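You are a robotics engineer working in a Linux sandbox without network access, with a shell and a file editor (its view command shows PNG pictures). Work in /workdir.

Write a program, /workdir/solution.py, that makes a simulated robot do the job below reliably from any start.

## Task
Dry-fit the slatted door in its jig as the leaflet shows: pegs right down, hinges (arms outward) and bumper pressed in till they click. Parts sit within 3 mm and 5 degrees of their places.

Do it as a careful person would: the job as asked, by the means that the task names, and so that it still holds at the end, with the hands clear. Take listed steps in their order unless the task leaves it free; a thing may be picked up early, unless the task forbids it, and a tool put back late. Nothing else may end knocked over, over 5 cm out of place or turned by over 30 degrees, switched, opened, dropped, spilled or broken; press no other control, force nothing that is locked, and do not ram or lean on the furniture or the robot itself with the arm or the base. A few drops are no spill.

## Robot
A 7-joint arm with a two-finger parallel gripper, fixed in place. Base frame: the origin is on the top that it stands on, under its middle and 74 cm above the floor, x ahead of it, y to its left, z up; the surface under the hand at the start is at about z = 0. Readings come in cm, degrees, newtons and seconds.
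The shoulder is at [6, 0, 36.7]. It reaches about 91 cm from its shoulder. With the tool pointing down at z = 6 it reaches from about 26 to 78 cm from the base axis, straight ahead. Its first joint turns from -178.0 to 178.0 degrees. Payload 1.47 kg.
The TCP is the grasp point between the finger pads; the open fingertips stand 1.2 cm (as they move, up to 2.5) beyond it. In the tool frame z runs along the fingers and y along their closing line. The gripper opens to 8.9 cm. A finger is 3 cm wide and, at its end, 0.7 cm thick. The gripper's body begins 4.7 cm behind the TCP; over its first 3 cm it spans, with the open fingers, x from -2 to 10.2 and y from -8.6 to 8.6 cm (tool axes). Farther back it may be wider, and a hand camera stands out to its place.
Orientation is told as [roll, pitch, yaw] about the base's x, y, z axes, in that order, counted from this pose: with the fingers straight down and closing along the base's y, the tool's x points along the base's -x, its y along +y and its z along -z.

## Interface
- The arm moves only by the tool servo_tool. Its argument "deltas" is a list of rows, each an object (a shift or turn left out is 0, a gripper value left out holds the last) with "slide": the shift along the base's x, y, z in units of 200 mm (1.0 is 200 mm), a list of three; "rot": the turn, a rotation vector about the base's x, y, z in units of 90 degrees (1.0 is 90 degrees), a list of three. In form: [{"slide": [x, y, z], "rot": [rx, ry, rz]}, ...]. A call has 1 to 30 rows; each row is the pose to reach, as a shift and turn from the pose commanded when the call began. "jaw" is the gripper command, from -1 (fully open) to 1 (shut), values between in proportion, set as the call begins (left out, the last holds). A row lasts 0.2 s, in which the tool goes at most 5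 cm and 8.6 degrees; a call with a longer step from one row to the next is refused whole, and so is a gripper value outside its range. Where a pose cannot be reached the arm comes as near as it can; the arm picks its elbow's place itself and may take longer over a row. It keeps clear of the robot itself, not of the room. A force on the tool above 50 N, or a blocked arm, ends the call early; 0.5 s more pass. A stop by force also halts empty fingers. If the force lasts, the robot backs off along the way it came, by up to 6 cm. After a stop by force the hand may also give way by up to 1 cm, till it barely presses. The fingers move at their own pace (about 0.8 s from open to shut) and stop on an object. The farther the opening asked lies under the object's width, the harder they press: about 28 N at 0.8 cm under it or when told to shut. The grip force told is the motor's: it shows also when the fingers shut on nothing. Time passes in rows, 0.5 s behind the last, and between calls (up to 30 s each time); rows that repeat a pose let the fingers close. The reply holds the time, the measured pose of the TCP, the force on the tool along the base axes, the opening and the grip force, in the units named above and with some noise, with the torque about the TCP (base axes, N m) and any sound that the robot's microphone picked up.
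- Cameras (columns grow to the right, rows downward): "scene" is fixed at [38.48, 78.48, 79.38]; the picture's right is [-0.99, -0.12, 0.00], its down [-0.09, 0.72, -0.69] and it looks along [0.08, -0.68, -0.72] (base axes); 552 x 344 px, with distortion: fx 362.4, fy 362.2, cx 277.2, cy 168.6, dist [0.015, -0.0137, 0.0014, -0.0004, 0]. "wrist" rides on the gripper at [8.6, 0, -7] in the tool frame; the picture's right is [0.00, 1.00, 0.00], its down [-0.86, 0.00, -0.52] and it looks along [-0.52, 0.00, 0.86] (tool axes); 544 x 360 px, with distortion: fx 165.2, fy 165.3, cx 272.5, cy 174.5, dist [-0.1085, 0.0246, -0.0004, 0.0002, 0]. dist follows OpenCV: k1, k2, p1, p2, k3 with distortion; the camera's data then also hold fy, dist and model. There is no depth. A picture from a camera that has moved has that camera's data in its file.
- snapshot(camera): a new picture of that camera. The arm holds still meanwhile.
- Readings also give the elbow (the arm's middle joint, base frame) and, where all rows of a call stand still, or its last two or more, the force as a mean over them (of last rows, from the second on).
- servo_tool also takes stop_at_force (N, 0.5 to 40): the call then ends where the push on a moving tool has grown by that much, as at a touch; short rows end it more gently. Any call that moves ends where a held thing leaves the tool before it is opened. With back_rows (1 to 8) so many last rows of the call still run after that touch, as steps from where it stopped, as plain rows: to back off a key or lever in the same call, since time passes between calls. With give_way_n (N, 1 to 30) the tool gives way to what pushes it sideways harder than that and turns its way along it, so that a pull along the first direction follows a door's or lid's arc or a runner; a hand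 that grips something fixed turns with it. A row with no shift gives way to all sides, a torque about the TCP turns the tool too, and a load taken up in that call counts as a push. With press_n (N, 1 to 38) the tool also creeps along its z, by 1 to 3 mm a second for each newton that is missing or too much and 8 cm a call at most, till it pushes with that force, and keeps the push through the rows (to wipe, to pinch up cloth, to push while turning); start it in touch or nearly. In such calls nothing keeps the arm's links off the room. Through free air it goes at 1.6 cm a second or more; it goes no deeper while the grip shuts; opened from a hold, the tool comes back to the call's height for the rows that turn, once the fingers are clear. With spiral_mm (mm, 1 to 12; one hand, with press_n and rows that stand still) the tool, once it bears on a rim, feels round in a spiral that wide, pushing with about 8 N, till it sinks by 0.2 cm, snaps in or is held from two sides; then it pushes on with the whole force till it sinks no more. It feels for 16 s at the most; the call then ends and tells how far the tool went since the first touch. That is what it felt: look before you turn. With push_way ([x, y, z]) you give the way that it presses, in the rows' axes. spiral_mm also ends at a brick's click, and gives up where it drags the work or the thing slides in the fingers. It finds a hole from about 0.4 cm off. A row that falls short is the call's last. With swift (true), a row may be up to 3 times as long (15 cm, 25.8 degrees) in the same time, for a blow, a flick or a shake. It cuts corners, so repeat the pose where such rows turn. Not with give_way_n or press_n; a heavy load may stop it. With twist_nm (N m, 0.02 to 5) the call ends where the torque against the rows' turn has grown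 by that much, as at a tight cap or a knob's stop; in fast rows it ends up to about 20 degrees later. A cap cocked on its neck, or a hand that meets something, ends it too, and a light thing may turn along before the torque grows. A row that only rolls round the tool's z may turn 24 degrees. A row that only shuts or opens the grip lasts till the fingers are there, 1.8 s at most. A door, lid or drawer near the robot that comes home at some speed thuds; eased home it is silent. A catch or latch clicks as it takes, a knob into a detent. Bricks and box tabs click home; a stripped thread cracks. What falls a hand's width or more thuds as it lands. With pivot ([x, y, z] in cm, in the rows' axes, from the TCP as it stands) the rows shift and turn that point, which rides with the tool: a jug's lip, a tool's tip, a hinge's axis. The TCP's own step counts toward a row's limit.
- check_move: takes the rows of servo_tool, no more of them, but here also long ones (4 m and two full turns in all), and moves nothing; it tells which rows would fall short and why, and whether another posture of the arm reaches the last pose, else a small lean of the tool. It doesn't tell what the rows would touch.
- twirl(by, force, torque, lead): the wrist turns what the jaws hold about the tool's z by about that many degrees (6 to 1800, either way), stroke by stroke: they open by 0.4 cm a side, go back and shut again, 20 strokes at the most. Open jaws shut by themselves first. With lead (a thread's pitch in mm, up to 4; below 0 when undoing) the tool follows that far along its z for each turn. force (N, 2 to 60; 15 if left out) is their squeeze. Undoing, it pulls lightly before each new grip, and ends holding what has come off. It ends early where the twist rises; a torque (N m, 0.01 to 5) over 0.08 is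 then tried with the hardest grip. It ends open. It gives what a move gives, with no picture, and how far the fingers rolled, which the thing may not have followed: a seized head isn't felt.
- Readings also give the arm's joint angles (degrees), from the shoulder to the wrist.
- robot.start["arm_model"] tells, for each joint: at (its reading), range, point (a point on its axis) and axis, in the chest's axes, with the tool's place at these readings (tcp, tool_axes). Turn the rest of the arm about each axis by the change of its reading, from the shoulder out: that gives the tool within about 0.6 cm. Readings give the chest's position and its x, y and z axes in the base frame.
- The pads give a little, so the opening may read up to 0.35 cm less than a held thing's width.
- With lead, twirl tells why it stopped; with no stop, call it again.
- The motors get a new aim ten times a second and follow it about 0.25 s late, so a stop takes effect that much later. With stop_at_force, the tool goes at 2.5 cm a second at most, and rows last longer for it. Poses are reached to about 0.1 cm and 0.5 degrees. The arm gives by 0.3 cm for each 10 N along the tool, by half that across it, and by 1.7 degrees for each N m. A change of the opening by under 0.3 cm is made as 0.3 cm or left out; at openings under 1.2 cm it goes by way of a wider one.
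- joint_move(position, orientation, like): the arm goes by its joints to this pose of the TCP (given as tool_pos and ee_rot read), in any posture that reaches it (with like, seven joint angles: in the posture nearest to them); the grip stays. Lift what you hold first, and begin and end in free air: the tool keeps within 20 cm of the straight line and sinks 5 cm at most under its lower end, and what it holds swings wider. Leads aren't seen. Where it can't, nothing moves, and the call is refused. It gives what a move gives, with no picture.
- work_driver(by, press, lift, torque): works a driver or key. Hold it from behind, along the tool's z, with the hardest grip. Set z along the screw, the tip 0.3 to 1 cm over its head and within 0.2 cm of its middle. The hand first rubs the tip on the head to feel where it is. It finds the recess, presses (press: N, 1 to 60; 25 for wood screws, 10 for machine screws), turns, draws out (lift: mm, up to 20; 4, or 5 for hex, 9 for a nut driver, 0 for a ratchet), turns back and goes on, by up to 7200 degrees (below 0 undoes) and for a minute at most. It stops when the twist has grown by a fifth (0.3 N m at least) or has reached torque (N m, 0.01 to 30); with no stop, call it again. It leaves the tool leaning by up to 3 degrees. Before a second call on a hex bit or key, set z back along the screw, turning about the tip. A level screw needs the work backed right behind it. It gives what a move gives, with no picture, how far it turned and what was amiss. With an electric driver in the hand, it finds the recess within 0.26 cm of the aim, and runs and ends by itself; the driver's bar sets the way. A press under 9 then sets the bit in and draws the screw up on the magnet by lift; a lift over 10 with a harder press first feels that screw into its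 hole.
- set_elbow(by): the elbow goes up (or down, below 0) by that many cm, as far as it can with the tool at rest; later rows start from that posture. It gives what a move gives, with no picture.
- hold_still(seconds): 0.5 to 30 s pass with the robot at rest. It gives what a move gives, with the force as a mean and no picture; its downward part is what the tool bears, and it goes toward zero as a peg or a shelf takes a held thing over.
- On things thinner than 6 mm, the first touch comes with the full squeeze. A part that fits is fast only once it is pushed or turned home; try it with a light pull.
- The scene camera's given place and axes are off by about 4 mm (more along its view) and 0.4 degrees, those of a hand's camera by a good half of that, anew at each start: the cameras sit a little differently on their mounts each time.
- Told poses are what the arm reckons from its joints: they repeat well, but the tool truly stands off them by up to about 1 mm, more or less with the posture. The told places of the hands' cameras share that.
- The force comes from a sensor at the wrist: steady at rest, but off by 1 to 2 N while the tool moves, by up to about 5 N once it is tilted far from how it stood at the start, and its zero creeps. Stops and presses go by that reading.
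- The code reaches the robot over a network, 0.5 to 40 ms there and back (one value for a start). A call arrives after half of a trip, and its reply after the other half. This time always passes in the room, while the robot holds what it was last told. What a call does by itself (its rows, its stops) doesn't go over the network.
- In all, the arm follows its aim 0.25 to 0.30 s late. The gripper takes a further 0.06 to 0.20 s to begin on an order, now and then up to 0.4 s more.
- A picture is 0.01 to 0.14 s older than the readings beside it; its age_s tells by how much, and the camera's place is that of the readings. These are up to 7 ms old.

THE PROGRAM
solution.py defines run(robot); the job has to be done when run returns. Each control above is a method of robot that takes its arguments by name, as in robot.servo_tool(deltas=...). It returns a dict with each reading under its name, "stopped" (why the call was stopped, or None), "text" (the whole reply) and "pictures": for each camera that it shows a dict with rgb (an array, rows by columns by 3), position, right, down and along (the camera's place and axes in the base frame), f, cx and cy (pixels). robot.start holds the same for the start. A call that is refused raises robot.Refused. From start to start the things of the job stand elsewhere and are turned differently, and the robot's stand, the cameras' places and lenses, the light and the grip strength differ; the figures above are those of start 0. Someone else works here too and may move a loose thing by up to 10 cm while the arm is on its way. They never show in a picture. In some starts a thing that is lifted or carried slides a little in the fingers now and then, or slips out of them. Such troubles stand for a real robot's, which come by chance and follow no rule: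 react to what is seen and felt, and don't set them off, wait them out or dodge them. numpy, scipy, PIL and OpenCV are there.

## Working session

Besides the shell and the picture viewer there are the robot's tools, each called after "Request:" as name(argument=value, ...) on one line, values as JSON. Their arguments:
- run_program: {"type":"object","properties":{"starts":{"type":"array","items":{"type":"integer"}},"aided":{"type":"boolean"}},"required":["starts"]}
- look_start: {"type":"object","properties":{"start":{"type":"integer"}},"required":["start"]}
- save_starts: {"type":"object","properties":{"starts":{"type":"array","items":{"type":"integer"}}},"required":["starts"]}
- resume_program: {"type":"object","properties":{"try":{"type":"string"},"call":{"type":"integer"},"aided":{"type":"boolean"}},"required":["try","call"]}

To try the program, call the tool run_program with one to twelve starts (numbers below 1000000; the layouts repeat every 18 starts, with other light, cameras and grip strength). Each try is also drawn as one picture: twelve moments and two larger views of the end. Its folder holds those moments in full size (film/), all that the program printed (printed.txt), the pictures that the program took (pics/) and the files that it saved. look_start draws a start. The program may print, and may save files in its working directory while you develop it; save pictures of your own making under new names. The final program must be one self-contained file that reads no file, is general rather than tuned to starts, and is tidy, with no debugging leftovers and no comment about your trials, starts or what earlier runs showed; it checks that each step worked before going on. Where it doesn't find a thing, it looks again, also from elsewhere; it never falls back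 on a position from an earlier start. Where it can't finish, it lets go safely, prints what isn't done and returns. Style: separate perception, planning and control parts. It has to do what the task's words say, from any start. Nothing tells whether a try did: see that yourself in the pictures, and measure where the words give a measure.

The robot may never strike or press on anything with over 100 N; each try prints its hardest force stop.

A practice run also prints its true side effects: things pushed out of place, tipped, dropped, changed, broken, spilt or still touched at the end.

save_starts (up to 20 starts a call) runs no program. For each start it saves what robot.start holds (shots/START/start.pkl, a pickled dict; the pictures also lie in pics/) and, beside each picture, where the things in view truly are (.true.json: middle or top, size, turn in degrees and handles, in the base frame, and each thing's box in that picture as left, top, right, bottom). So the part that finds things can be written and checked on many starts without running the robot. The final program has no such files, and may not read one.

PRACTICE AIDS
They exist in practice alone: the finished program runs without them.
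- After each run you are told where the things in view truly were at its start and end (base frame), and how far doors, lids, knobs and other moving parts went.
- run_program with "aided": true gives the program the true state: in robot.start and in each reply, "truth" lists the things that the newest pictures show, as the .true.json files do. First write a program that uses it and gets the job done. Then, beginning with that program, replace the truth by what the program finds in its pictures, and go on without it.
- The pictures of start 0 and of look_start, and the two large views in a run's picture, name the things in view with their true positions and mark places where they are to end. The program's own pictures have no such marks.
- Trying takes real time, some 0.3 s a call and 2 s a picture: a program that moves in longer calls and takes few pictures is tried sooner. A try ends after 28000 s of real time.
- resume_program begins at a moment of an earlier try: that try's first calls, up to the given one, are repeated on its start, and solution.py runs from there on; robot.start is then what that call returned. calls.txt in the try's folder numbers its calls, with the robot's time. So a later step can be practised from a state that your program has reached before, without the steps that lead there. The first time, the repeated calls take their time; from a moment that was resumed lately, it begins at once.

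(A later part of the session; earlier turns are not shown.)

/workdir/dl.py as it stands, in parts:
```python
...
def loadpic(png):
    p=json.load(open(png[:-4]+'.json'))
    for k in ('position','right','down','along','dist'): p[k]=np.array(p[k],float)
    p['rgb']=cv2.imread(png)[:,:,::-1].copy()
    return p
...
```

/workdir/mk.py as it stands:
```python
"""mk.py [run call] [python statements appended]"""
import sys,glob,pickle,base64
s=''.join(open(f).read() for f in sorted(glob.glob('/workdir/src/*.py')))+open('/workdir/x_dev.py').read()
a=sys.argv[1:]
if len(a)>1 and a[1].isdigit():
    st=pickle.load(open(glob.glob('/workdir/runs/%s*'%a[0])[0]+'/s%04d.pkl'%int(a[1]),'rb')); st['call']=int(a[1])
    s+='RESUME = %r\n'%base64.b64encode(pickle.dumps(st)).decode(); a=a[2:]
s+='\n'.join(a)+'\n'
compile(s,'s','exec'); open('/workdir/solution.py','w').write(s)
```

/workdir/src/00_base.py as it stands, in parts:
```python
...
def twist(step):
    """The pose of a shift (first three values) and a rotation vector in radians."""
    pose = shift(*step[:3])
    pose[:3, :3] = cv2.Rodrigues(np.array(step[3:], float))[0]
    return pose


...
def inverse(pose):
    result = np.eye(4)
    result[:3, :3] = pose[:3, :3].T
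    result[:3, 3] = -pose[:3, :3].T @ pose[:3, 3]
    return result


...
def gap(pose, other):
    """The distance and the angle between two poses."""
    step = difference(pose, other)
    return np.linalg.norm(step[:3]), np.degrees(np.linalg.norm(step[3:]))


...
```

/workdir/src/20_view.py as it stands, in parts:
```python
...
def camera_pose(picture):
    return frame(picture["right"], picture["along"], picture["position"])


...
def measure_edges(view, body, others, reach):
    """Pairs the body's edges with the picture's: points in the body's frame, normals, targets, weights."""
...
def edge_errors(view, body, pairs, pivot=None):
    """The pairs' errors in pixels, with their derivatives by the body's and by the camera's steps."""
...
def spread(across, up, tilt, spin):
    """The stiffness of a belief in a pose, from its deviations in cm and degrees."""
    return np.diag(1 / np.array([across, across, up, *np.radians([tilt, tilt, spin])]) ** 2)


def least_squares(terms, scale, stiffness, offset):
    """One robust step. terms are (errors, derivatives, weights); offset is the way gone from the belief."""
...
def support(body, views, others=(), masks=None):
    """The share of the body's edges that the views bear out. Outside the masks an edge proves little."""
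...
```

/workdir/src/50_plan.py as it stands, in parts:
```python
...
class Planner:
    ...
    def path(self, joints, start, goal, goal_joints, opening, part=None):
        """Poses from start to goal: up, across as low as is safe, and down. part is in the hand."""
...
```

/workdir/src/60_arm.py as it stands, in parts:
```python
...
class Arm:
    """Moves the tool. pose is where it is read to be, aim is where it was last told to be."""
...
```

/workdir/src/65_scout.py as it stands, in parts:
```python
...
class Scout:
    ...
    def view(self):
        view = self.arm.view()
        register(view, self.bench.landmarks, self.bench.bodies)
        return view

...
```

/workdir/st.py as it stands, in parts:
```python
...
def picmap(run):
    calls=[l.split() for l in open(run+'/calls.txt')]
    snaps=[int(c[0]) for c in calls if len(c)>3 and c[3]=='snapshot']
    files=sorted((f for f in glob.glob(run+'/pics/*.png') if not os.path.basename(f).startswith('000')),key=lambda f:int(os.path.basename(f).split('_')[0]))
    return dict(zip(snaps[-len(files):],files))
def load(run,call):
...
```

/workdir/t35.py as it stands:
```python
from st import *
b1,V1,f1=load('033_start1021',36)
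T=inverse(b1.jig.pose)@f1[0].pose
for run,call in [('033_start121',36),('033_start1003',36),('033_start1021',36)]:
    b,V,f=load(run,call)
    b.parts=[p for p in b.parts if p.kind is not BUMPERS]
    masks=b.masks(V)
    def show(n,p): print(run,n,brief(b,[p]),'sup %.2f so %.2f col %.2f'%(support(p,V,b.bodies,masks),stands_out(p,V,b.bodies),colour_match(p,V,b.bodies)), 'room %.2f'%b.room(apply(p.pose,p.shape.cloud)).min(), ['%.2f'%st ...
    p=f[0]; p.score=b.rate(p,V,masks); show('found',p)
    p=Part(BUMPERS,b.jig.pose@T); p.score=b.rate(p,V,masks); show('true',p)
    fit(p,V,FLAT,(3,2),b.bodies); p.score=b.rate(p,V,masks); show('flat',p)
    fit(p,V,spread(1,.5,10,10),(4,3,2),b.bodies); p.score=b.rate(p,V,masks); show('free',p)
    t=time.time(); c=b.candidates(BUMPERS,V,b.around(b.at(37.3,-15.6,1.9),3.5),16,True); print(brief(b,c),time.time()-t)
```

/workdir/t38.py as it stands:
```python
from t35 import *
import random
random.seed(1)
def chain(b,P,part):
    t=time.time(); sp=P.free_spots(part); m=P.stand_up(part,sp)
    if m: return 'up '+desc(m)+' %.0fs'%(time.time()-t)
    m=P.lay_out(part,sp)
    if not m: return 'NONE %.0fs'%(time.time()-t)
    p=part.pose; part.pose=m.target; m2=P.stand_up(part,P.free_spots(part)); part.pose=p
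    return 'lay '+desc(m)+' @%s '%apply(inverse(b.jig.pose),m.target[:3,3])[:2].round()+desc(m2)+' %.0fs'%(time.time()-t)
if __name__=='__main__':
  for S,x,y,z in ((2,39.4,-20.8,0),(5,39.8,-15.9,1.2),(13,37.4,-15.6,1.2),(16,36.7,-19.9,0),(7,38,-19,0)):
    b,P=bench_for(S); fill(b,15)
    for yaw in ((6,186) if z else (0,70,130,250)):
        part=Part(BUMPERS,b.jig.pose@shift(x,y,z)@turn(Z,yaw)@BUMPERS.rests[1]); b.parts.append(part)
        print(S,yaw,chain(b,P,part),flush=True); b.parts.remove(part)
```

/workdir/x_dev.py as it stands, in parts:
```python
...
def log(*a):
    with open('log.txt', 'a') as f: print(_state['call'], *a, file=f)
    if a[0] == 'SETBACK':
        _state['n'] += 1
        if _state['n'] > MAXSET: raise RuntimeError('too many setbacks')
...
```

```bash
cd /workdir; cat src/60_arm.py; tail -12 runs/033_start121/calls.txt | cut -c1-200; tail -30 runs/033_start121/trace.txt | cut -c1-250
```

```text
# ======================================================================================
# Control: the arm and the gripper
# ======================================================================================

class Setback(Exception):
    """A step did not work out; the job looks afresh and tries again."""


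class Arm:
    """Moves the tool. pose is where it is read to be, aim is where it was last told to be."""

    def __init__(self, robot):
        self.robot, self.kinematics = robot, Kinematics(robot.start)
        self.mounts = {"wrist": Mount(), "scene": Mount()}
        self.sounds = []
        self._read(robot.start)
        self.aim, self.rest = self.pose, self.force
        self.camera, self.pictures = np.eye(4), 0

    def _read(self, reply):
        self.reply = reply  #dev
        self.stopped = reply["stopped"]
        self.pose = shift(*reply["tool_pos"])
        self.pose[:3, :3] = Rotation.from_euler("xyz", reply["ee_rot"], degrees=True).as_matrix()
        self.pose = self.pose @ FINGERS_DOWN
        self.joints, self.opening, self.elbow = np.array(reply["joint angles"]), reply["grip_width"], reply["elbow"][2]
        self.force = np.array(reply.get("mean force", reply["contact_force"]))
        self.sounds += re.findall(r"snap|click|pop|thud", " ".join(re.findall(r"heard.*", reply["text"])))

    def view(self, camera="wrist"):
        """A new picture. The hand is in free air meanwhile, so the force then counts as none."""
        picture, self.rest = self.robot.snapshot(camera=camera)["pictures"][camera], self.force
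        if camera != "wrist":
            return View(picture, self.mounts[camera])
        self.pictures += 1
        seen = inverse(self.pose) @ camera_pose(picture)
        self.camera = moved(self.camera, difference(seen, self.camera) / self.pictures)
        self.pose = camera_pose(picture) @ inverse(self.camera)
        return View(picture, self.mounts[camera], self.pose, self.opening)

    def _rows(self, poses):
        steps = [difference(pose, self.aim) for pose in poses]
        return [{"slide": (step[:3] / 20).tolist(), "rot": (step[3:] / (np.pi / 2)).tolist()} for step in steps]

    def _servo(self, poses, **options):
        """Runs up to 30 rows, and keeps track of the aim that the robot holds. Returns whether they all ran."""
        start = self.aim
        try:
            self._read(self.robot.servo_tool(deltas=self._rows(poses), **options))
        except self.robot.Refused as refusal:
            raise Setback("a move was refused") from refusal
        self.aim, load = poses[-1], np.linalg.norm(self.force - self.rest)
        trace(options, len(poses), self)  #dev
        off, askew = gap(self.pose, self.aim)
        ran = not self.stopped and off < 1.6 + 0.05 * load and askew < 6
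        if not ran:
            way = unit(poses[-1][:3, 3] - start[:3, 3])
            self.aim = shift(*(way * (way @ (self.pose[:3, 3] - self.aim[:3, 3])))) @ self.aim
        off, askew = gap(self.pose, self.aim)
        if (not ran or load < 3) and (off > 0.3 or askew > 1.2):
            self.aim = self.pose
        elif ran and load < 3:
            step = difference(self.pose, self.aim)
            self.aim = moved(self.aim, 0.6 * np.r_[step[:3] * (off > 0.13), step[3:] * (askew > 0.7)])
        return ran

    def follow(self, waypoints, pace=3.5, **options):
        """Goes through the poses at up to pace cm a row. Returns whether it got to the last."""
        waypoints = list(waypoints)
        while waypoints:
            poses, last = [], self.aim
            while waypoints and len(poses) < 30:
                (distance, angle), step = gap(waypoints[0], last), difference(waypoints[0], last)
                count = int(np.ceil(max(distance / pace, angle / 8) - 1e-6))
                poses += [moved(last, step * k / count) for k in range(1, count + 1)]
                if len(poses) <= 30:
                    last = waypoints.pop(0)
            if poses and not self._servo(poses[:30], **options):
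                return False
        return True

    def line(self, goal, pace=3.5, **options):
        return self.follow([goal], pace, **options)

    def feel(self, goal, force=4.0, pace=0.1):
        """Goes slowly toward the goal. Returns whether it touched something on the way."""
        return not self.line(goal, pace, stop_at_force=force)

    def trim(self, goal):
        """Takes up what the tool stands off the goal, if that is more than the joints' play."""
        if gap(self.pose, goal)[0] > 0.1:
            self._servo([shift(*0.6 * (goal - self.pose)[:3, 3]) @ self.aim])

    def grip(self, opening):
        self._servo([self.aim], jaw=float(np.clip(1 - 2 * opening / FULLY_OPEN, -1, 1)))

    def press(self, force, rows=5, **options):
        """Pushes straight down with a force. The aim creeps meanwhile, so it is taken up afresh."""
        start = self.pose
        self._servo([self.aim] * rows, press_n=force, push_way=[0, 0, -1], **options)
        self.aim = self.pose
        return start[2, 3] - self.pose[2, 3]

    def push(self, most):
        """Pushes down harder step by step, till it hears something or reaches the force, and eases off.
        The arm yields outward under the load, so the aim is led inward to keep the push straight.
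        Returns the height at which it ended."""
        start, rest, heard = self.aim, self.force, len(self.sounds)
        inward = -unit(self.kinematics.outward(self.pose[:3, 3]))
        for _ in range(30):
            force = self.force - rest
            if force[2] > most or len(self.sounds) > heard:
                break
            down = np.clip(0.04 * (most + 1 - force[2]), 0.05, 0.25)
            if not self._servo([shift(*(down * (0.5 * inward - Z) + 0.015 * force * (1, 1, 0))) @ self.aim]):
                break
            log('    push', (self.pose - start)[:3, 3].round(2), (self.force - rest).round(1), self.reply['torque'], self.sounds[heard:])  #dev
        height = self.pose[2, 3]
        self.line(shift(*(self.pose - start)[:3, 3]) @ start, 0.6)
        return height

    def raise_elbow(self):
        with contextlib.suppress(self.robot.Refused):
            self._read(self.robot.set_elbow(by=25))

    def repose(self, goal, joints):
        """Goes to the goal by the joints, ending in the given posture. Returns whether it did."""
        angles = Rotation.from_matrix((goal @ FINGERS_DOWN)[:3, :3]).as_euler("xyz", degrees=True)
        try:
            self._read(self.robot.joint_move(position=goal[:3, 3].tolist(), orientation=angles.tolist(),
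                                             like=joints.tolist()))
        except self.robot.Refused:
            return False
        arrived = not self.stopped and gap(self.pose, goal)[0] < 0.5
        self.aim = goal if arrived else self.pose
        return arrived


26 45.6 s servo_tool
27 45.6 s snapshot
28 48.4 s servo_tool
29 48.4 s snapshot
30 66.0 s servo_tool
31 67.8 s servo_tool
32 67.9 s snapshot
33 72.0 s servo_tool
34 72.0 s snapshot
35 76.2 s servo_tool
36 76.2 s snapshot
37 85.4 s servo_tool
1 4 {} [48.40 22.55 36.00 | 180.0 0.0 180.0] [48.37, 22.55, 36.02] [0.4 0.  0.1] 8.9 [   5.8    0.9   22.3  110.5   -0.4   68.6 -151.7] []
4 7 {} [36.23 24.72 17.00 | 180.0 0.0 29.9] [36.2, 24.7, 16.98] [ 0.   0.1 -0.2] 8.9 [ 30.    1.5   9.2 144.8  -0.2  33.8   9.4] []
6 19 {} [34.88 17.84 17.00 | 180.0 0.0 119.9] [34.9, 17.8, 16.98] [0.1 0.  0. ] 8.9 [ 29.   -7.3   2.7 154.9   1.   32.4 -89. ] []
8 9 {} [46.14 37.26 17.00 | 180.0 0.0 179.9] [46.14, 37.26, 16.97] [ 0.  -0.1 -0.2] 8.9 [  32.1   26.8   11.7  109.    -7.3   45.1 -132.3] []
10 7 {} [39.74 54.05 15.02 | 180.0 0.0 179.7] [39.82, 54.04, 15.0] [ 0.5  0.1 -0.2] 8.9 [  49.    44.8   12.    82.6  -10.4   53.7 -116.1] []
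12 10 {} [46.76 57.66 15.02 | 180.0 0.0 119.7] [46.68, 57.66, 14.94] [-0.2 -0.4 -0.2] 8.9 [ 54.1  62.4   1.4  50.2  -1.3  67.5 -64.7] []
14 14 {} [56.31 47.96 11.00 | 180.0 0.0 179.7] [56.36, 47.95, 11.03] [ 0.3 -0.1  0.4] 8.9 [  38.4   62.2    9.6   57.8   -9.9   60.6 -131.9] []
16 15 {} [61.28 41.73 10.99 | 180.0 0.0 89.7] [61.31, 41.76, 10.99] [ 0.   0.  -0.2] 8.9 [ 40.9  61.4  -7.1  58.9   7.4  60.1 -56.1] []
18 16 {} [45.32 56.92 11.00 | 180.0 0.0 29.7] [45.43, 56.83, 10.92] [ 0.1 -0.3 -0.2] 8.9 [ 63.8  62.1 -15.6  59.1  15.8  60.8  18.9] []
20 10 {} [42.95 55.83 11.00 | 180.0 0.0 89.7] [42.86, 55.91, 11.04] [ 0.2 -0.2  0.2] 8.9 [ 60.5  54.8  -5.9  70.9   5.7  54.4 -36.3] []
22 23 {} [36.85 -3.24 16.99 | 180.0 0.0 89.7] [36.75, -3.2, 17.04] [0.  0.1 0.2] 8.9 [ 25.6 -15.9 -34.6 160.6 -16.1  33.5 -84.3] []
24 9 {} [43.16 -13.20 16.98 | 180.0 0.0 29.7] [43.14, -13.2, 17.06] [ 0.1 -0.1 -0.2] 8.9 [ 18.9   2.4 -38.3 144.2   2.9  33.8 -51.3] []
26 19 {} [39.42 -18.54 16.98 | 180.0 0.0 119.7] [39.36, -18.56, 17.01] [0.1 0.  0. ] 8.9 [  10.6    0.   -39.8  146.5    0.5   33.6 -149. ] []
28 11 {} [48.66 -25.54 16.97 | 180.0 0.0 59.7] [48.64, -25.47, 17.05] [ 0.   0.1 -0.1] 8.9 [   9.9   24.2  -42.4  121.    24.    43.2 -107.4] []
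30 30 {} [50.71 49.28 11.28 | 180.0 0.0 59.8] [50.72, 49.29, 11.28] [ 0.   0.  -0.2] 8.9 [ 62.   56.  -21.8  71.8  21.6  56.1 -22.7] []
31 3 {} [50.85 54.27 7.90 | 180.0 0.0 59.8] [50.88, 54.29, 8.05] [-0.2 -0.1  0.1] 8.9 [ 59.6  69.7 -19.4  50.8  20.6  62.1 -17.1] []
33 16 {} [49.16 57.00 7.90 | 180.0 0.0 -0.2] [49.11, 56.93, 7.85] [ 0.2 -0.5 -0.7] 8.9 [ 62.1  75.6 -25.1  40.9  26.6  67.4  44.6] []
35 16 {} [44.31 59.40 7.90 | 180.0 0.0 -60.2] [44.27, 59.35, 7.86] [ 0.3 -0.2 -0.7] 8.9 [ 71.6  74.2 -34.3  47.4  36.4  66.5 104.9] []
37 4 {} [44.31 59.40 20.00 | 180.0 0.0 -60.2] [44.24, 59.45, 19.93] [ 0.1 -0.1 -0.1] 8.9 [ 71.1  64.4 -35.4  44.8  32.4  77.7 106.6] []
```

```bash
cd /workdir; cat > t37.py <<'EOF'
from st import *
def reg(view, landmarks, others):
    reckoned, offset = view.told @ view.mount.pose, np.zeros(6)
    for reach in (8,6,4,3,2,2):
        found = [(body, measure_edges(view, body, others, reach)) for body in landmarks]
        for scale in (0.5 * reach, 0.3 * reach):
            terms = [(*edge_errors(view, body, pairs)[::2], pairs[3]) for body, pairs in found if pairs]
            offset += least_squares(terms, scale, spread(.5, .5, 1, 1), offset)
            view.drift = reckoned @ twist(offset) @ inverse(reckoned)
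    return offset
for f in sorted(glob.glob('runs/033_start*/s00*_*.jpg')):
    run=f.split('/')[1]; call=int(os.path.basename(f)[1:5])
    try: b,V,fo=load(run,call)
    except Exception as e: print(run,call,e); continue
    for v in V:
        s0=[support(x,[v],b.bodies) for x in b.landmarks]
        o=reg(v,b.landmarks,b.bodies)
        s1=[support(x,[v],b.bodies) for x in b.landmarks]
        print(run,call,np.round(s0,2),np.round(s1,2),np.round(o[:3],2),np.round(np.degrees(o[3:]),2))
EOF
python3 t37.py
```

```text
033_start1003 36 [0.64 0.79] [0.62 0.8 ] [-0.01  0.06 -0.04] [0.26 0.   0.04]
033_start1003 36 [0.61 0.79] [0.66 0.8 ] [ 0.04  0.06 -0.08] [ 0.13 -0.2  -0.03]
033_start1003 36 [0.67 0.78] [0.66 0.79] [-0.04 -0.04 -0.02] [ 0.08  0.08 -0.02]
033_start1010 37 [0.   0.85] [0.   0.86] [-0.08  0.    0.02] [ 0.14  0.09 -0.04]
033_start1010 37 [0.6 0.8] [0.65 0.83] [-0.07  0.01  0.08] [ 0.05 -0.09 -0.05]
033_start1010 37 [0.51 0.79] [0.64 0.78] [-0.04  0.08 -0.09] [0.25 0.41 0.13]
033_start1010 44 [0.51 0.8 ] [0.53 0.81] [-0.09  0.07 -0.1 ] [-0.1   0.38  0.15]
033_start1010 44 [0.   0.68] [0.   0.75] [-0.06  0.12 -0.06] [-0.08 -0.1  -0.13]
033_start1010 44 [0.   0.82] [0.   0.82] [-0.07 -0.05 -0.02] [-0.15 -0.1  -0.05]
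033_start1010 50 [0.57 0.84] [0.6  0.84] [-0.05 -0.    0.04] [-0.    0.09 -0.04]
033_start1010 50 [0.56 0.79] [0.56 0.84] [-0.09  0.01  0.02] [ 0.08  0.19 -0.01]
033_start1010 50 [0.72 0.66] [0.76 0.73] [-0.1   0.02  0.02] [ 0.22  0.22 -0.12]
033_start1012 36 [0.   0.83] [0.   0.84] [-0.02  0.    0.04] [-0.01  0.02  0.02]
033_start1012 36 [0.   0.71] [0.   0.72] [-0.07 -0.08  0.02] [-0.14  0.15 -0.05]
033_start1012 36 [0.48 0.6 ] [0.52 0.66] [ 0.1  -0.   -0.39] [-0.48  0.61  0.3 ]
033_start1012 43 [0.53 0.78] [0.53 0.79] [ 0.02 -0.04 -0.04] [ 0.02 -0.02 -0.02]
033_start1012 43 [0.   0.82] [0.   0.83] [ 0.05  0.02 -0.06] [-0.08 -0.14 -0.18]
033_start1012 43 [0.   0.79] [0.  0.8] [-0.02 -0.01  0.01] [-0.11 -0.07  0.03]
033_start1012 49 [0.7  0.79] [0.72 0.79] [-0.07  0.    0.05] [-0.06  0.13  0.03]
033_start1012 49 [0.66 0.84] [0.67 0.85] [ 0.   -0.07 -0.04] [-0.14  0.03 -0.03]
033_start1012 49 [0.15 0.58] [0.65 0.77] [ 0.03  0.06 -0.23] [-0.04  0.33  0.19]
033_start1013 37 [0.57 0.74] [0.55 0.75] [ 0.01 -0.01 -0.09] [ 0.32 -0.19  0.08]
033_start1013 37 [0.61 0.78] [0.61 0.78] [ 0.02 -0.01 -0.01] [-0.   -0.02 -0.07]
033_start1013 37 [0.51 0.74] [0.64 0.72] [0.04 0.02 0.05] [ 0.46 -0.12 -0.27]
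033_start1013 44 [0.63 0.51] [0.68 0.5 ] [-0.02  0.19 -0.25] [0.11 0.35 0.32]
033_start1013 44 [0.   0.81] [0.17 0.86] [-0.07  0.07 -0.16] [ 0.05 -0.38 -0.29]
033_start1013 44 [0.68 0.77] [0.69 0.8 ] [ 0.1  -0.13  0.04] [-0.16 -0.19  0.  ]
033_start1021 36 [0.   0.81] [0.   0.82] [ 0.03  0.03 -0.07] [ 0.22 -0.07 -0.03]
033_start1021 36 [0.56 0.81] [0.64 0.81] [ 0.11 -0.08 -0.02] [-0.1  -0.32 -0.04]
033_start1021 36 [0.   0.83] [0.   0.83] [-0.03 -0.04 -0.01] [-0.06  0.02 -0.04]
033_start1024 36 [0.59 0.88] [0.47 0.89] [-0.05  0.02 -0.01] [0.03 0.08 0.03]
033_start1024 36 [0.   0.75] [0.   0.78] [-0.04  0.07 -0.06] [-0.03 -0.02 -0.09]
033_start1024 36 [0.48 0.56] [0.45 0.7 ] [ 0.28  0.24 -0.36] [-0.04  0.28  0.64]
033_start1024 42 [0.65 0.82] [0.65 0.8 ] [-0.02  0.   -0.02] [0.16 0.12 0.02]
033_start1024 42 [0.65 0.7 ] [0.66 0.72] [ 0.04  0.02 -0.07] [0.18 0.06 0.09]
033_start1024 42 [0.56 0.86] [0.57 0.86] [-0.01  0.02 -0.04] [ 0.19 -0.05  0.04]
033_start1024 49 [0.5  0.85] [0.5  0.85] [-0.01 -0.   -0.03] [-0.03 -0.01  0.06]
033_start1024 49 [0.   0.81] [0.   0.82] [-0.05 -0.06  0.  ] [-0.13  0.15  0.15]
033_start1024 49 [0.57 0.78] [0.57 0.82] [ 0.03  0.14 -0.25] [-0.04  0.37  0.43]
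033_start1030 37 [0.   0.86] [0.   0.87] [-0.04  0.01  0.02] [ 0.07 -0.01 -0.06]
033_start1030 37 [0.   0.72] [0.   0.68] [-0.13 -0.02 -0.09] [-0.19  0.07  0.5 ]
033_start1030 37 [0.62 0.74] [0.64 0.78] [ 0.14  0.32 -0.19] [0.41 0.12 0.67]
033_start1030 44 [0.   0.82] [0.   0.85] [-0.04  0.07 -0.15] [0.03 0.36 0.32]
033_start1030 44 [0.   0.74] [0.   0.74] [ 0.03 -0.05 -0.06] [-0.02 -0.16  0.03]
033_start1030 44 [0.   0.83] [0.   0.83] [ 0.03 -0.09 -0.03] [-0.17 -0.19  0.07]
033_start1030 50 [0.5  0.84] [0.53 0.83] [0.02 0.02 0.02] [-0.02 -0.13  0.06]
033_start1030 50 [0.56 0.81] [0.59 0.81] [ 0.01  0.03 -0.07] [0.22 0.02 0.  ]
033_start1030 50 [0.66 0.64] [0.69 0.65] [-0.1  -0.05 -0.09] [-0.1   0.35  0.17]
033_start113 37 [0.68 0.81] [0.7  0.82] [ 0.05 -0.01 -0.07] [ 0.11 -0.2   0.03]
033_start113 37 [0.61 0.83] [0.63 0.83] [-0.01 -0.   -0.03] [-0.    0.15  0.01]
033_start113 37 [0.51 0.73] [0.67 0.71] [-0.02  0.1  -0.1 ] [ 0.1   0.26 -0.07]
033_start113 44 [0.65 0.56] [0.65 0.61] [-0.11  0.06 -0.18] [-0.11  0.53  0.15]
033_start113 44 [0.   0.85] [0.23 0.87] [-0.05  0.06 -0.14] [ 0.02 -0.23 -0.19]
033_start113 44 [0.68 0.85] [0.7  0.84] [-0.02 -0.02 -0.01] [-0.02 -0.13 -0.12]
033_start115 36 [0.   0.73] [0.   0.77] [-0.01  0.03  0.02] [-0.08 -0.13 -0.04]
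033_start115 36 [0.   0.69] [0.   0.74] [-0.03  0.05  0.16] [ 0.01 -0.02 -0.02]
033_start115 36 [0.56 0.72] [0.58 0.74] [-0.07 -0.   -0.01] [-0.21  0.08 -0.08]
033_start121 36 [0.64 0.79] [0.63 0.79] [-0.06  0.02 -0.03] [ 0.19  0.03 -0.01]
033_start121 36 [0.54 0.44] [0.66 0.8 ] [-0.15  0.09 -0.26] [ 0.08 -0.28 -0.18]
033_start121 36 [0.   0.32] [0.  0.8] [-0.18  0.23 -0.12] [-0.15 -0.04 -0.21]
```

```bash
cd /workdir; cat >> t37.py <<'EOF'
EOF
python3 - <<'EOF'
import re
s=open('/workdir/t37.py').read()
s=s.replace("    for v in V:\n","    S=pickle.load(open(glob.glob('runs/%s'%run)[0]+'/s%04d.pkl'%call,'rb')); pm=picmap('runs/'+run)\n    for v,sv in zip(V,S['views']):\n        age=loadpic(pm[sv['call']])['age_s']\n")
s=s.replace("print(run,call,np.round(s0,2),np.round(s1,2),np.round(o[:3],2),np.round(np.degrees(o[3:]),2))","R.append((age,np.linalg.norm(o[:3]),s1[1]-s0[1]))")
s=s.replace("for f in sorted","R=[]\nfor f in sorted")+"\nfor r in sorted(R): print('%.3f %.2f %.2f'%r, end=' | ')\n"
open('/workdir/t38.py','w').write(s)
EOF
python3 t38.py; cat x_dev.py
```

```text
0.017 0.04 0.01 | 0.018 0.08 0.01 | 0.020 0.08 0.02 | 0.021 0.14 -0.02 | 0.022 0.10 0.00 | 0.022 0.16 0.02 | 0.022 0.52 0.14 | 0.023 0.06 0.00 | 0.023 0.08 0.01 | 0.023 0.24 0.19 | 0.025 0.14 0.00 | 0.025 0.16 0.03 | 0.026 0.31 -0.01 | 0.026 0.40 0.04 | 0.027 0.10 0.03 | 0.028 0.06 0.01 | 0.029 0.41 0.07 | 0.030 0.04 0.00 | 0.030 0.09 0.00 | 0.034 0.04 -0.01 | 0.034 0.22 0.05 | 0.035 0.11 0.02 | 0.036 0.05 0.00 | 0.036 0.08 0.01 | 0.038 0.02 0.01 | 0.038 0.03 0.01 | 0.038 0.07 0.02 | 0.038 0.10 0.01 | 0.039 0.06 0.01 | 0.039 0.08 0.00 | 0.040 0.08 -0.01 | 0.040 0.14 0.01 | 0.041 0.09 0.01 | 0.043 0.05 -0.01 | 0.044 0.15 -0.04 | 0.045 0.17 0.03 | 0.046 0.03 -0.01 | 0.046 0.08 -0.00 | 0.047 0.08 0.02 |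 0.048 0.29 0.04 | 0.049 0.03 0.00 | 0.050 0.03 -0.02 | 0.052 0.07 -0.01 | 0.053 0.19 0.04 | 0.054 0.03 -0.00 | 0.086 0.11 0.03 | 0.086 0.13 -0.01 | 0.091 0.09 0.01 | 0.092 0.10 0.05 | 0.093 0.08 0.01 | 0.093 0.15 0.01 | 0.100 0.07 0.00 | 0.101 0.15 0.07 | 0.108 0.04 0.04 | 0.108 0.10 0.07 | 0.110 0.17 0.05 | 0.120 0.07 -0.00 | 0.124 0.32 0.47 | 0.125 0.07 0.02 | 0.127 0.31 0.36 | np.set_printoptions(suppress=True, linewidth=200)
import time as _time, traceback as _tb, warnings as _w
_w.simplefilter('ignore')
SKIP = (); MAXSET = 4
_log = []; _state = {'n': 0, 'call': 0}
open('log.txt', 'a').close()
def log(*a):
    with open('log.txt', 'a') as f: print(_state['call'], *a, file=f)
    if a[0] == 'SETBACK':
        _state['n'] += 1
        if _state['n'] > MAXSET: raise RuntimeError('too many setbacks')
def ps(p): return '[%.2f %.2f %.2f | %.1f %.1f %.1f]' % (*p[:3, 3], *Rotation.from_matrix(p[:3, :3]).as_euler('xyz', degrees=True))
def brief(bench, parts): return ' '.join('%.2f(%.1f,%.1f,%.1f T%.0f)' % (c.score, *apply(inverse(bench.jig.pose), c.middle), lean(c.pose[:3, 2])) for c in parts)
def extra(arm):
    return [l[:160] for l in arm.reply['text'].split('\n') if l.split(':')[0] not in ('time','tool_pos','ee_rot','contact_force','mean force','torque','grip_width','finger_force','joint angles','elbow','chest position','chest axes') and not l.startswith('joints allow') and not l.startswith('truth')]
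def trace(options, n, arm):
    with open('trace.txt', 'a') as f: print(_state['call'], n, options, ps(arm.aim), arm.reply['tool_pos'], arm.force, arm.opening, arm.joints, extra(arm), file=f)
def report(scout):
    b = scout.bench
    log('jig', ps(b.jig.pose), 'mount', ps(scout.arm.mounts['wrist'].pose), [ps(inverse(b.jig.pose) @ x.pose) for x in b.boards])
    for k in KINDS: log('  ', k.name, brief(b, [p for p in b.parts if p.kind is k]))
def snap(name, views, parts, bench):
    ims = []
    for v in views:
        im = cv2.resize((255 * (v.rgb / 255.) ** .8).astype(np.uint8), None, fx=2, fy=2, interpolation=cv2.INTER_CUBIC)
        for b in parts:
            px = v.outline(b, bench.bodies)[1]
            for u in ((px + .5) * 2 - .5).round().astype(int): im[u[1]:u[1] + 2, u[0]:u[0] + 2] = (0, 255, 0)
        if parts and parts[0].kind.is_small:
            im = cv2.getRectSubPix(im, (300, 300), tuple(np.clip(v.pixels(parts[0].middle) * 2, 0, (1087, 719)).round()))
        ims.append(im[::-1, ::-1, ::-1])
    if ims: cv2.imwrite('s%04d_%s.jpg' % (_state['call'], name.replace(' ', '_')), np.hstack(ims))
    import pickle
    with open('s%04d.pkl' % _state['call'], 'wb') as f:
        pickle.dump(dict(name=name, call=_state['call'], views=[dict(call=v.call, drift=v.drift, tool=v.tool, opening=v.opening) for v in views], mount=_state['mount'].pose, grey=_state['mount'].grey, jig=bench.jig.pose,
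                         boards=[(x.shape is SLAT_BOARD, x.pose) for x in bench.boards], parts=[(p.kind.name, p.pose, p.seat and bench.seats.index(p.seat), p.is_level) for p in bench.parts], focus=[(p.kind.name, p.pose) for p in parts]), f)
class _Counted:
    def __init__(self, robot): self._r, self.start, self.Refused = robot, robot.start, robot.Refused
    def __getattr__(self, name):
        def call(**k):
            _state['call'] += 1
            return getattr(self._r, name)(**k)
        return call
_view = Arm.view
def _view2(self, *a, **k):
    v = _view(self, *a, **k); v.call = _state['call']; _state['mount'] = self.mounts['wrist']; v.opening = self.opening; return v
Arm.view = _view2
RESUME = None
_survey = Scout.survey
def _resume(self):
    if RESUME is None: return _survey(self)
    import pickle, base64
    s = pickle.loads(base64.b64decode(RESUME)); b = self.bench; m = self.arm.mounts['wrist']
    m.pose, m.grey = s['mount'], s['grey']
    b.jig = Body(JIG, s['jig']); b.origin = s['jig']; b.boards = [Body(SLAT_BOARD if k else FRAME_BOARD, p) for k, p in s['boards']]
    K = {k.name: k for k in KINDS}
    for n, p, seat, lev in s['parts']:
        q = Part(K[n], p); q.is_level = lev; q.is_vague = q.kind.is_small and seat is None and not lev; b.parts.append(q)
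        if seat is not None: q.seat = b.seats[seat]; q.seat.part = q
    for n, p in s['focus']:
        if b.missing(K[n]) and K[n].is_small: q = Part(K[n], p); q.is_vague = True; b.parts.append(q)
    _state['call'] = s['call']; _state['mount'] = m
Scout.survey = _resume
STRESS = {}
_fit = Job.fit
def _fit2(self, move, seat):
    k = self.bench.seats.index(seat)
    if not STRESS.get(k): return _fit(self, move, seat)
    STRESS[k] -= 1
    rng, b = np.random.default_rng(_state['call']), self.bench
    for _ in range(20):
        x, y = rng.uniform(18, 41), rng.uniform(-12, 10)
        h = b.ground(np.array([[x, y]]))[0]
        m = self.planner.move(move.part, FROM_ABOVE[seat.kind], [(b.jig.pose @ shift(x, y, h + 2.2) @ turn(Z, a) @ turn(Y, 42), rng.random()) for a in range(0, 360, 45)], 50)
        if m: break
    log('SCATTER %.1f %.1f' % (x, y))
    self.hand.pick(m); self.hand.carry(m.target, 0); self.hand.let_go(); self.scout.find_again(move.part)
    self.fill(seat)
Job.fit = _fit2
_run = run
def run(robot):
    t = _time.time(); c = _time.process_time()
    try: _run(_Counted(robot))
    except Exception: print(_tb.format_exc()[-120:]); log(_tb.format_exc())
    print('calls', _state['call'], 'real %.0f cpu %.0f' % (_time.time() - t, _time.process_time() - c), 'setbacks', open('log.txt').read().count('SETBACK'))
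```

```bash
cd /workdir; cat > x_settle.py <<'EOF'
_v0 = Arm.view
def _v1(self, camera='wrist'):
    if camera == 'wrist':
        ps_ = []
        for wait in (0, 0.5, 1.5):
            if wait: r = self.robot.hold_still(seconds=wait)
            ps_.append(self.robot.snapshot(camera='wrist')['pictures']['wrist'])
        g = [cv2.cvtColor(p['rgb'], cv2.COLOR_RGB2GRAY) for p in ps_]
        pts = cv2.goodFeaturesToTrack(g[2][:200], 60, 0.02, 8)
        out = []
        for k in (0, 1):
            q, ok, _ = cv2.calcOpticalFlowPyrLK(g[2], g[k], pts, None)
            d = np.linalg.norm((q - pts)[ok > 0], axis=-1)
            out.append('flow %.2f told %.3f %.2f' % (np.median(d), *gap(camera_pose(ps_[k]), camera_pose(ps_[2]))))
        log('SETTLE age %.3f' % ps_[0].get('age_s', -1), *out)
    return _v0(self, camera)
Arm.view = _v1
EOF
python3 mk.py "$(cat x_collect.py x_settle.py)"
```

```text
(no output)
```

Request:
run_program(starts=[121,1024], aided=true)

```text
start 121: the program ran to its end; ended at 135 s after 117 calls; force stops 0; side effects: none; picture: runs/034_start121/film.png
truly, at the start (base frame, cm): door jig middle [40.0, 26.0, 1.4], turned 90.0 degrees; hinge stile middle [40.2, -2.8, 2.1], turned 93.0 degrees; bumper stile middle [39.8, 5.2, 2.1], turned 93.0 degrees; half-lap rail middle [33.6, -10.2, 2.1], turned -177.0 degrees; half-lap rail middle [33.5, -20.8, 2.1], turned -159.0 degrees; walnut slat middle [32.8, 46.0, 1.8], turned -180.0 degrees; walnut slat middle [32.8, 51.0, 1.8], turned -180.0 degrees; walnut slat middle [32.8, 56.0, 1.8], turned -180.0 degrees; walnut slat middle [32.8, 61.0, 1.8], turned -180.0 degrees; walnut slat middle [32.8, 66.0, 1.8], turned -180.0 degrees; corner peg middle [44.5,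 46.0, 3.0], turned 90.0 degrees; corner peg middle [44.5, 50.0, 3.0], turned 90.0 degrees; corner peg middle [44.5, 54.0, 3.0], turned 90.0 degrees; corner peg middle [44.5, 58.0, 3.0], turned 90.0 degrees; press-in hinge middle [51.5, 48.7, 4.5], turned 90.0 degrees; press-in hinge middle [51.5, 57.7, 4.5], turned 90.0 degrees
truly, at the end (base frame, cm): door jig middle [40.0, 26.0, 1.4], turned 90.0 degrees; hinge stile middle [40.2, -2.8, 2.1], turned 93.0 degrees; bumper stile middle [39.8, 5.2, 2.1], turned 93.0 degrees; half-lap rail middle [33.6, -10.2, 2.1], turned -177.0 degrees; half-lap rail middle [33.5, -20.8, 2.1], turned -159.0 degrees; walnut slat middle [32.8, 46.0, 1.8], turned -180.0 degrees; walnut slat middle [32.8, 51.0, 1.8], turned -180.0 degrees; walnut slat middle [32.8, 56.0, 1.8], turned -180.0 degrees; walnut slat middle [32.8, 61.0, 1.8], turned -180.0 degrees; walnut slat middle [32.8, 66.0, 1.8], turned -180.0 degrees; corner peg middle [44.5, 46.0, 3.0], turned 90.0 degrees; corner peg middle [44.5, 50.0, 3.0], turned 90.0 degrees; corner peg middle [44.5, 54.0, 3.0], turned 90.0 degrees; corner peg middle [44.5, 58.0, 3.0], turned 90.0 degrees; press-in hinge middle [51.5, 48.7, 4.5], turned 90.0 degrees; press-in hinge middle [51.5, 57.7, 4.5], turned 90.0 degrees
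Done: the door is dry-fitted.
calls 117 real 162 cpu 21 setbacks 0

start 1024: the program ran to its end; ended at 235 s after 160 calls; force stops 0; side effects: none; picture: runs/034_start1024/film.png
truly, at the start (base frame, cm): door jig middle [45.0, -19.0, 1.4], turned 90.0 degrees; hinge stile middle [44.0, -47.4, 2.1], turned 89.0 degrees; bumper stile middle [44.1, -39.4, 2.1], turned 89.0 degrees; half-lap rail middle [41.9, -55.2, 2.1], turned 179.0 degrees; half-lap rail middle [50.3, -65.9, 2.1], turned -22.0 degrees; walnut slat middle [37.8, 1.0, 1.8], turned -180.0 degrees; walnut slat middle [37.8, 6.0, 1.8], turned -180.0 degrees; walnut slat middle [37.8, 11.0, 1.8], turned -180.0 degrees; walnut slat middle [37.8, 16.0, 1.8], turned -180.0 degrees; walnut slat middle [37.8, 21.0, 1.8], turned -180.0 degrees; corner peg middle [49.5, 1.0, 3.0], turned 90.0 degrees; corner peg middle [49.5, 5.0, 3.0], turned 90.0 degrees; corner peg middle [49.5, 9.0, 3.0], turned 90.0 degrees; corner peg middle [49.5, 13.0, 3.0], turned 90.0 degrees; press-in hinge middle [55.0, -3.1, 2.4], turned -103.0 degrees; press-in hinge middle [62.6, 13.8, 2.1], turned -12.0 degrees
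truly, at the end (base frame, cm): door jig middle [45.0, -19.0, 1.4], turned 90.0 degrees; hinge stile middle [44.0, -47.4, 2.1], turned 89.0 degrees; bumper stile middle [44.1, -39.4, 2.1], turned 89.0 degrees; half-lap rail middle [41.9, -55.2, 2.1], turned 179.0 degrees; half-lap rail middle [50.3, -65.9, 2.1], turned -22.0 degrees; walnut slat middle [37.8, 1.0, 1.8], turned -180.0 degrees; walnut slat middle [37.8, 6.0, 1.8], turned -180.0 degrees; walnut slat middle [37.8, 11.0, 1.8], turned -180.0 degrees; walnut slat middle [37.8, 16.0, 1.8], turned -180.0 degrees; walnut slat middle [37.8, 21.0, 1.8], turned -180.0 degrees; corner peg middle [49.5, 1.0, 3.0], turned 90.0 degrees; corner peg middle [49.5, 5.0, 3.0], turned 90.0 degrees; corner peg middle [49.5, 9.0, 3.0], turned 90.0 degrees; corner peg middle [49.5, 13.0, 3.0], turned 90.0 degrees; press-in hinge middle [55.0, -3.1, 2.4], turned -103.0 degrees; press-in hinge middle [62.6, 13.8, 2.1], turned -12.0 degrees
Done: the door is dry-fitted.
calls 160 real 311 cpu 63 setbacks 0
```

```bash
cd /workdir; grep -h "SETTLE\|inspect\|mount" runs/034_start*/log.txt | cut -c1-200
```

```text
9 SETTLE age 0.047 flow 0.44 told 0.037 0.06 flow 0.14 told 0.014 0.01
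16 SETTLE age 0.042 flow 0.23 told 0.033 0.08 flow 0.35 told 0.000 0.00
23 SETTLE age 0.037 flow 0.45 told 0.033 0.07 flow 0.10 told 0.000 0.01
30 SETTLE age 0.034 flow 0.42 told 0.059 0.09 flow 0.04 told 0.010 0.01
37 SETTLE age 0.030 flow 0.38 told 0.045 0.12 flow 0.05 told 0.000 0.01
44 SETTLE age 0.051 flow 0.32 told 0.022 0.11 flow 0.24 told 0.000 0.00
51 SETTLE age 0.044 flow 0.47 told 0.054 0.05 flow 0.30 told 0.010 0.00
58 SETTLE age 0.050 flow 0.87 told 0.014 0.08 flow 0.13 told 0.000 0.00
65 SETTLE age 0.033 flow 0.31 told 0.024 0.08 flow 0.19 told 0.010 0.00
72 SETTLE age 0.049 flow 0.37 told 0.030 0.10 flow 0.27 told 0.000 0.01
79 SETTLE age 0.030 flow 0.32 told 0.054 0.14 flow 0.42 told 0.000 0.01
86 SETTLE age 0.032 flow 0.54 told 0.033 0.11 flow 0.14 told 0.000 0.00
93 SETTLE age 0.026 flow 0.53 told 0.014 0.12 flow 0.06 told 0.000 0.01
94 jig [45.04 -18.99 0.01 | -0.0 -0.1 90.0] mount [-0.13 -0.00 -0.12 | -0.1 0.3 0.1] ['[29.99 0.02 -0.07 | -0.0 0.1 -0.0]', '[-29.56 1.08 0.04 | 0.0 0.1 -0.2]']
100 SETTLE age 0.031 flow 0.58 told 0.051 0.01 flow 0.13 told 0.000 0.01
107 SETTLE age 0.048 flow 1.09 told 0.073 0.05 flow 0.16 told 0.000 0.00
115 SETTLE age 0.050 flow 0.64 told 0.059 0.04 flow 0.16 told 0.000 0.00
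116 inspect bumper 0.68(37.1,-20.1,0.7 T84) 0.25(36.9,-19.9,0.6 T12) 0.22(37.0,-19.9,0.9 T64)
122 SETTLE age 0.045 flow 1.33 told 0.037 0.02 flow 0.08 told 0.000 0.01
129 SETTLE age 0.042 flow 0.89 told 0.030 0.09 flow 0.10 told 0.000 0.00
136 SETTLE age 0.051 flow 1.94 told 0.033 0.05 flow 0.21 told 0.010 0.01
137 inspect hinge 0.53(15.9,-10.0,2.3 T97) 0.52(15.9,-10.0,2.3 T97) 0.36(15.4,-9.7,1.7 T95)
143 SETTLE age 0.044 flow 0.64 told 0.066 0.08 flow 0.19 told 0.000 0.01
150 SETTLE age 0.024 flow 0.39 told 0.033 0.03 flow 0.15 told 0.000 0.01
158 SETTLE age 0.022 flow 0.61 told 0.057 0.06 flow 0.05 told 0.000 0.01
159 inspect hinge 0.52(32.8,-17.5,2.0 T76) 0.52(32.8,-17.5,2.0 T76) 0.51(32.8,-17.6,2.0 T78)
9 SETTLE age 0.107 flow 0.46 told 0.044 0.03 flow 0.11 told 0.000 0.01
16 SETTLE age 0.107 flow 0.70 told 0.024 0.10 flow 0.22 told 0.000 0.01
23 SETTLE age 0.104 flow 1.24 told 0.091 0.13 flow 0.04 told 0.010 0.01
30 SETTLE age 0.125 flow 0.58 told 0.068 0.15 flow 0.12 told 0.010 0.00
37 SETTLE age 0.105 flow 0.53 told 0.046 0.08 flow 0.16 told 0.010 0.00
44 SETTLE age 0.112 flow 1.32 told 0.040 0.15 flow 0.23 told 0.000 0.01
51 SETTLE age 0.109 flow 1.41 told 0.096 0.13 flow 0.43 told 0.000 0.01
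58 SETTLE age 0.116 flow 0.60 told 0.010 0.06 flow 0.04 told 0.000 0.00
65 SETTLE age 0.106 flow 0.49 told 0.032 0.17 flow 0.45 told 0.010 0.01
72 SETTLE age 0.127 flow 0.96 told 0.054 0.12 flow 0.06 told 0.010 0.01
79 SETTLE age 0.104 flow 0.84 told 0.042 0.21 flow 0.39 told 0.000 0.01
86 SETTLE age 0.101 flow 0.31 told 0.054 0.08 flow 0.03 told 0.000 0.00
93 SETTLE age 0.121 flow 0.85 told 0.032 0.12 flow 0.32 told 0.000 0.00
94 jig [40.00 26.04 0.01 | 0.1 -0.0 89.9] mount [0.11 -0.21 -0.23 | -0.2 -0.1 -0.1] ['[30.00 0.02 -0.04 | -0.0 0.1 0.0]', '[-38.33 -0.60 0.01 | -0.1 0.0 2.9]']
101 SETTLE age 0.123 flow 0.56 told 0.014 0.01 flow 0.08 told 0.000 0.00
108 SETTLE age 0.100 flow 0.32 told 0.022 0.03 flow 0.22 told 0.000 0.00
115 SETTLE age 0.123 flow 1.96 told 0.171 0.15 flow 0.52 told 0.010 0.00
116 inspect bumper 0.55(37.0,-15.6,1.8 T81) 0.36(36.8,-15.5,1.9 T7) 0.36(37.0,-15.7,2.3 T56)
```

```bash
cd /workdir; sed -i 's#runs/033_start\*#runs/034_start*#' t37.py; python3 t37.py; grep -n "" runs/034_start121/calls.txt | tail -12; ls runs/034_start121/pics | tail -12
```

```text
106:106 122.5 s snapshot
107:107 124.5 s hold_still
108:108 124.5 s snapshot
109:109 124.6 s snapshot
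110:110 128.8 s servo_tool
111:111 128.8 s snapshot
112:112 129.8 s hold_still
113:113 129.8 s snapshot
114:114 131.8 s hold_still
115:115 131.8 s snapshot
116:116 131.9 s snapshot
117:117 135.4 s servo_tool
123_wrist.json
123_wrist.png
124_wrist.json
124_wrist.png
127_wrist.json
127_wrist.png
129_wrist.json
129_wrist.png
131_wrist.json
131_wrist.png
132_wrist.json
132_wrist.png
```

```bash
cd /workdir; sed -i 's#/s00\*_#/s0*_#' t37.py; python3 t37.py
```

```text
034_start1024 116 [0.66 0.88] [0.61 0.88] [-0.05  0.01  0.02] [ 0.02  0.06 -0.01]
034_start1024 116 [0.   0.76] [0.   0.76] [-0.04  0.02 -0.03] [-0.05  0.04 -0.11]
034_start1024 116 [0.46 0.63] [0.43 0.72] [ 0.54  0.27 -0.44] [0.17 0.23 0.39]
034_start1024 137 [0.64 0.81] [0.65 0.77] [-0.01  0.01 -0.01] [ 0.11  0.2  -0.07]
034_start1024 137 [0.62 0.69] [0.64 0.7 ] [ 0.05  0.06 -0.08] [0.25 0.06 0.06]
034_start1024 137 [0.56 0.87] [0.56 0.87] [ 0.03  0.05 -0.01] [ 0.16 -0.02  0.01]
034_start1024 159 [0.5  0.85] [0.51 0.85] [-0.02 -0.01 -0.01] [ 0.   -0.02  0.02]
034_start1024 159 [0.   0.81] [0.   0.82] [-0.04 -0.05  0.01] [-0.07  0.18  0.1 ]
034_start1024 159 [0.56 0.79] [0.57 0.84] [ 0.    0.19 -0.28] [-0.06  0.49  0.5 ]
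034_start121 116 [0.64 0.8 ] [0.66 0.8 ] [-0.06 -0.    0.03] [0.11 0.04 0.05]
034_start121 116 [0.67 0.81] [0.66 0.82] [ 0.01 -0.04  0.02] [ 0.01 -0.11  0.06]
034_start121 116 [0.   0.78] [0.   0.79] [-0.09  0.03  0.02] [0.15 0.12 0.03]
```

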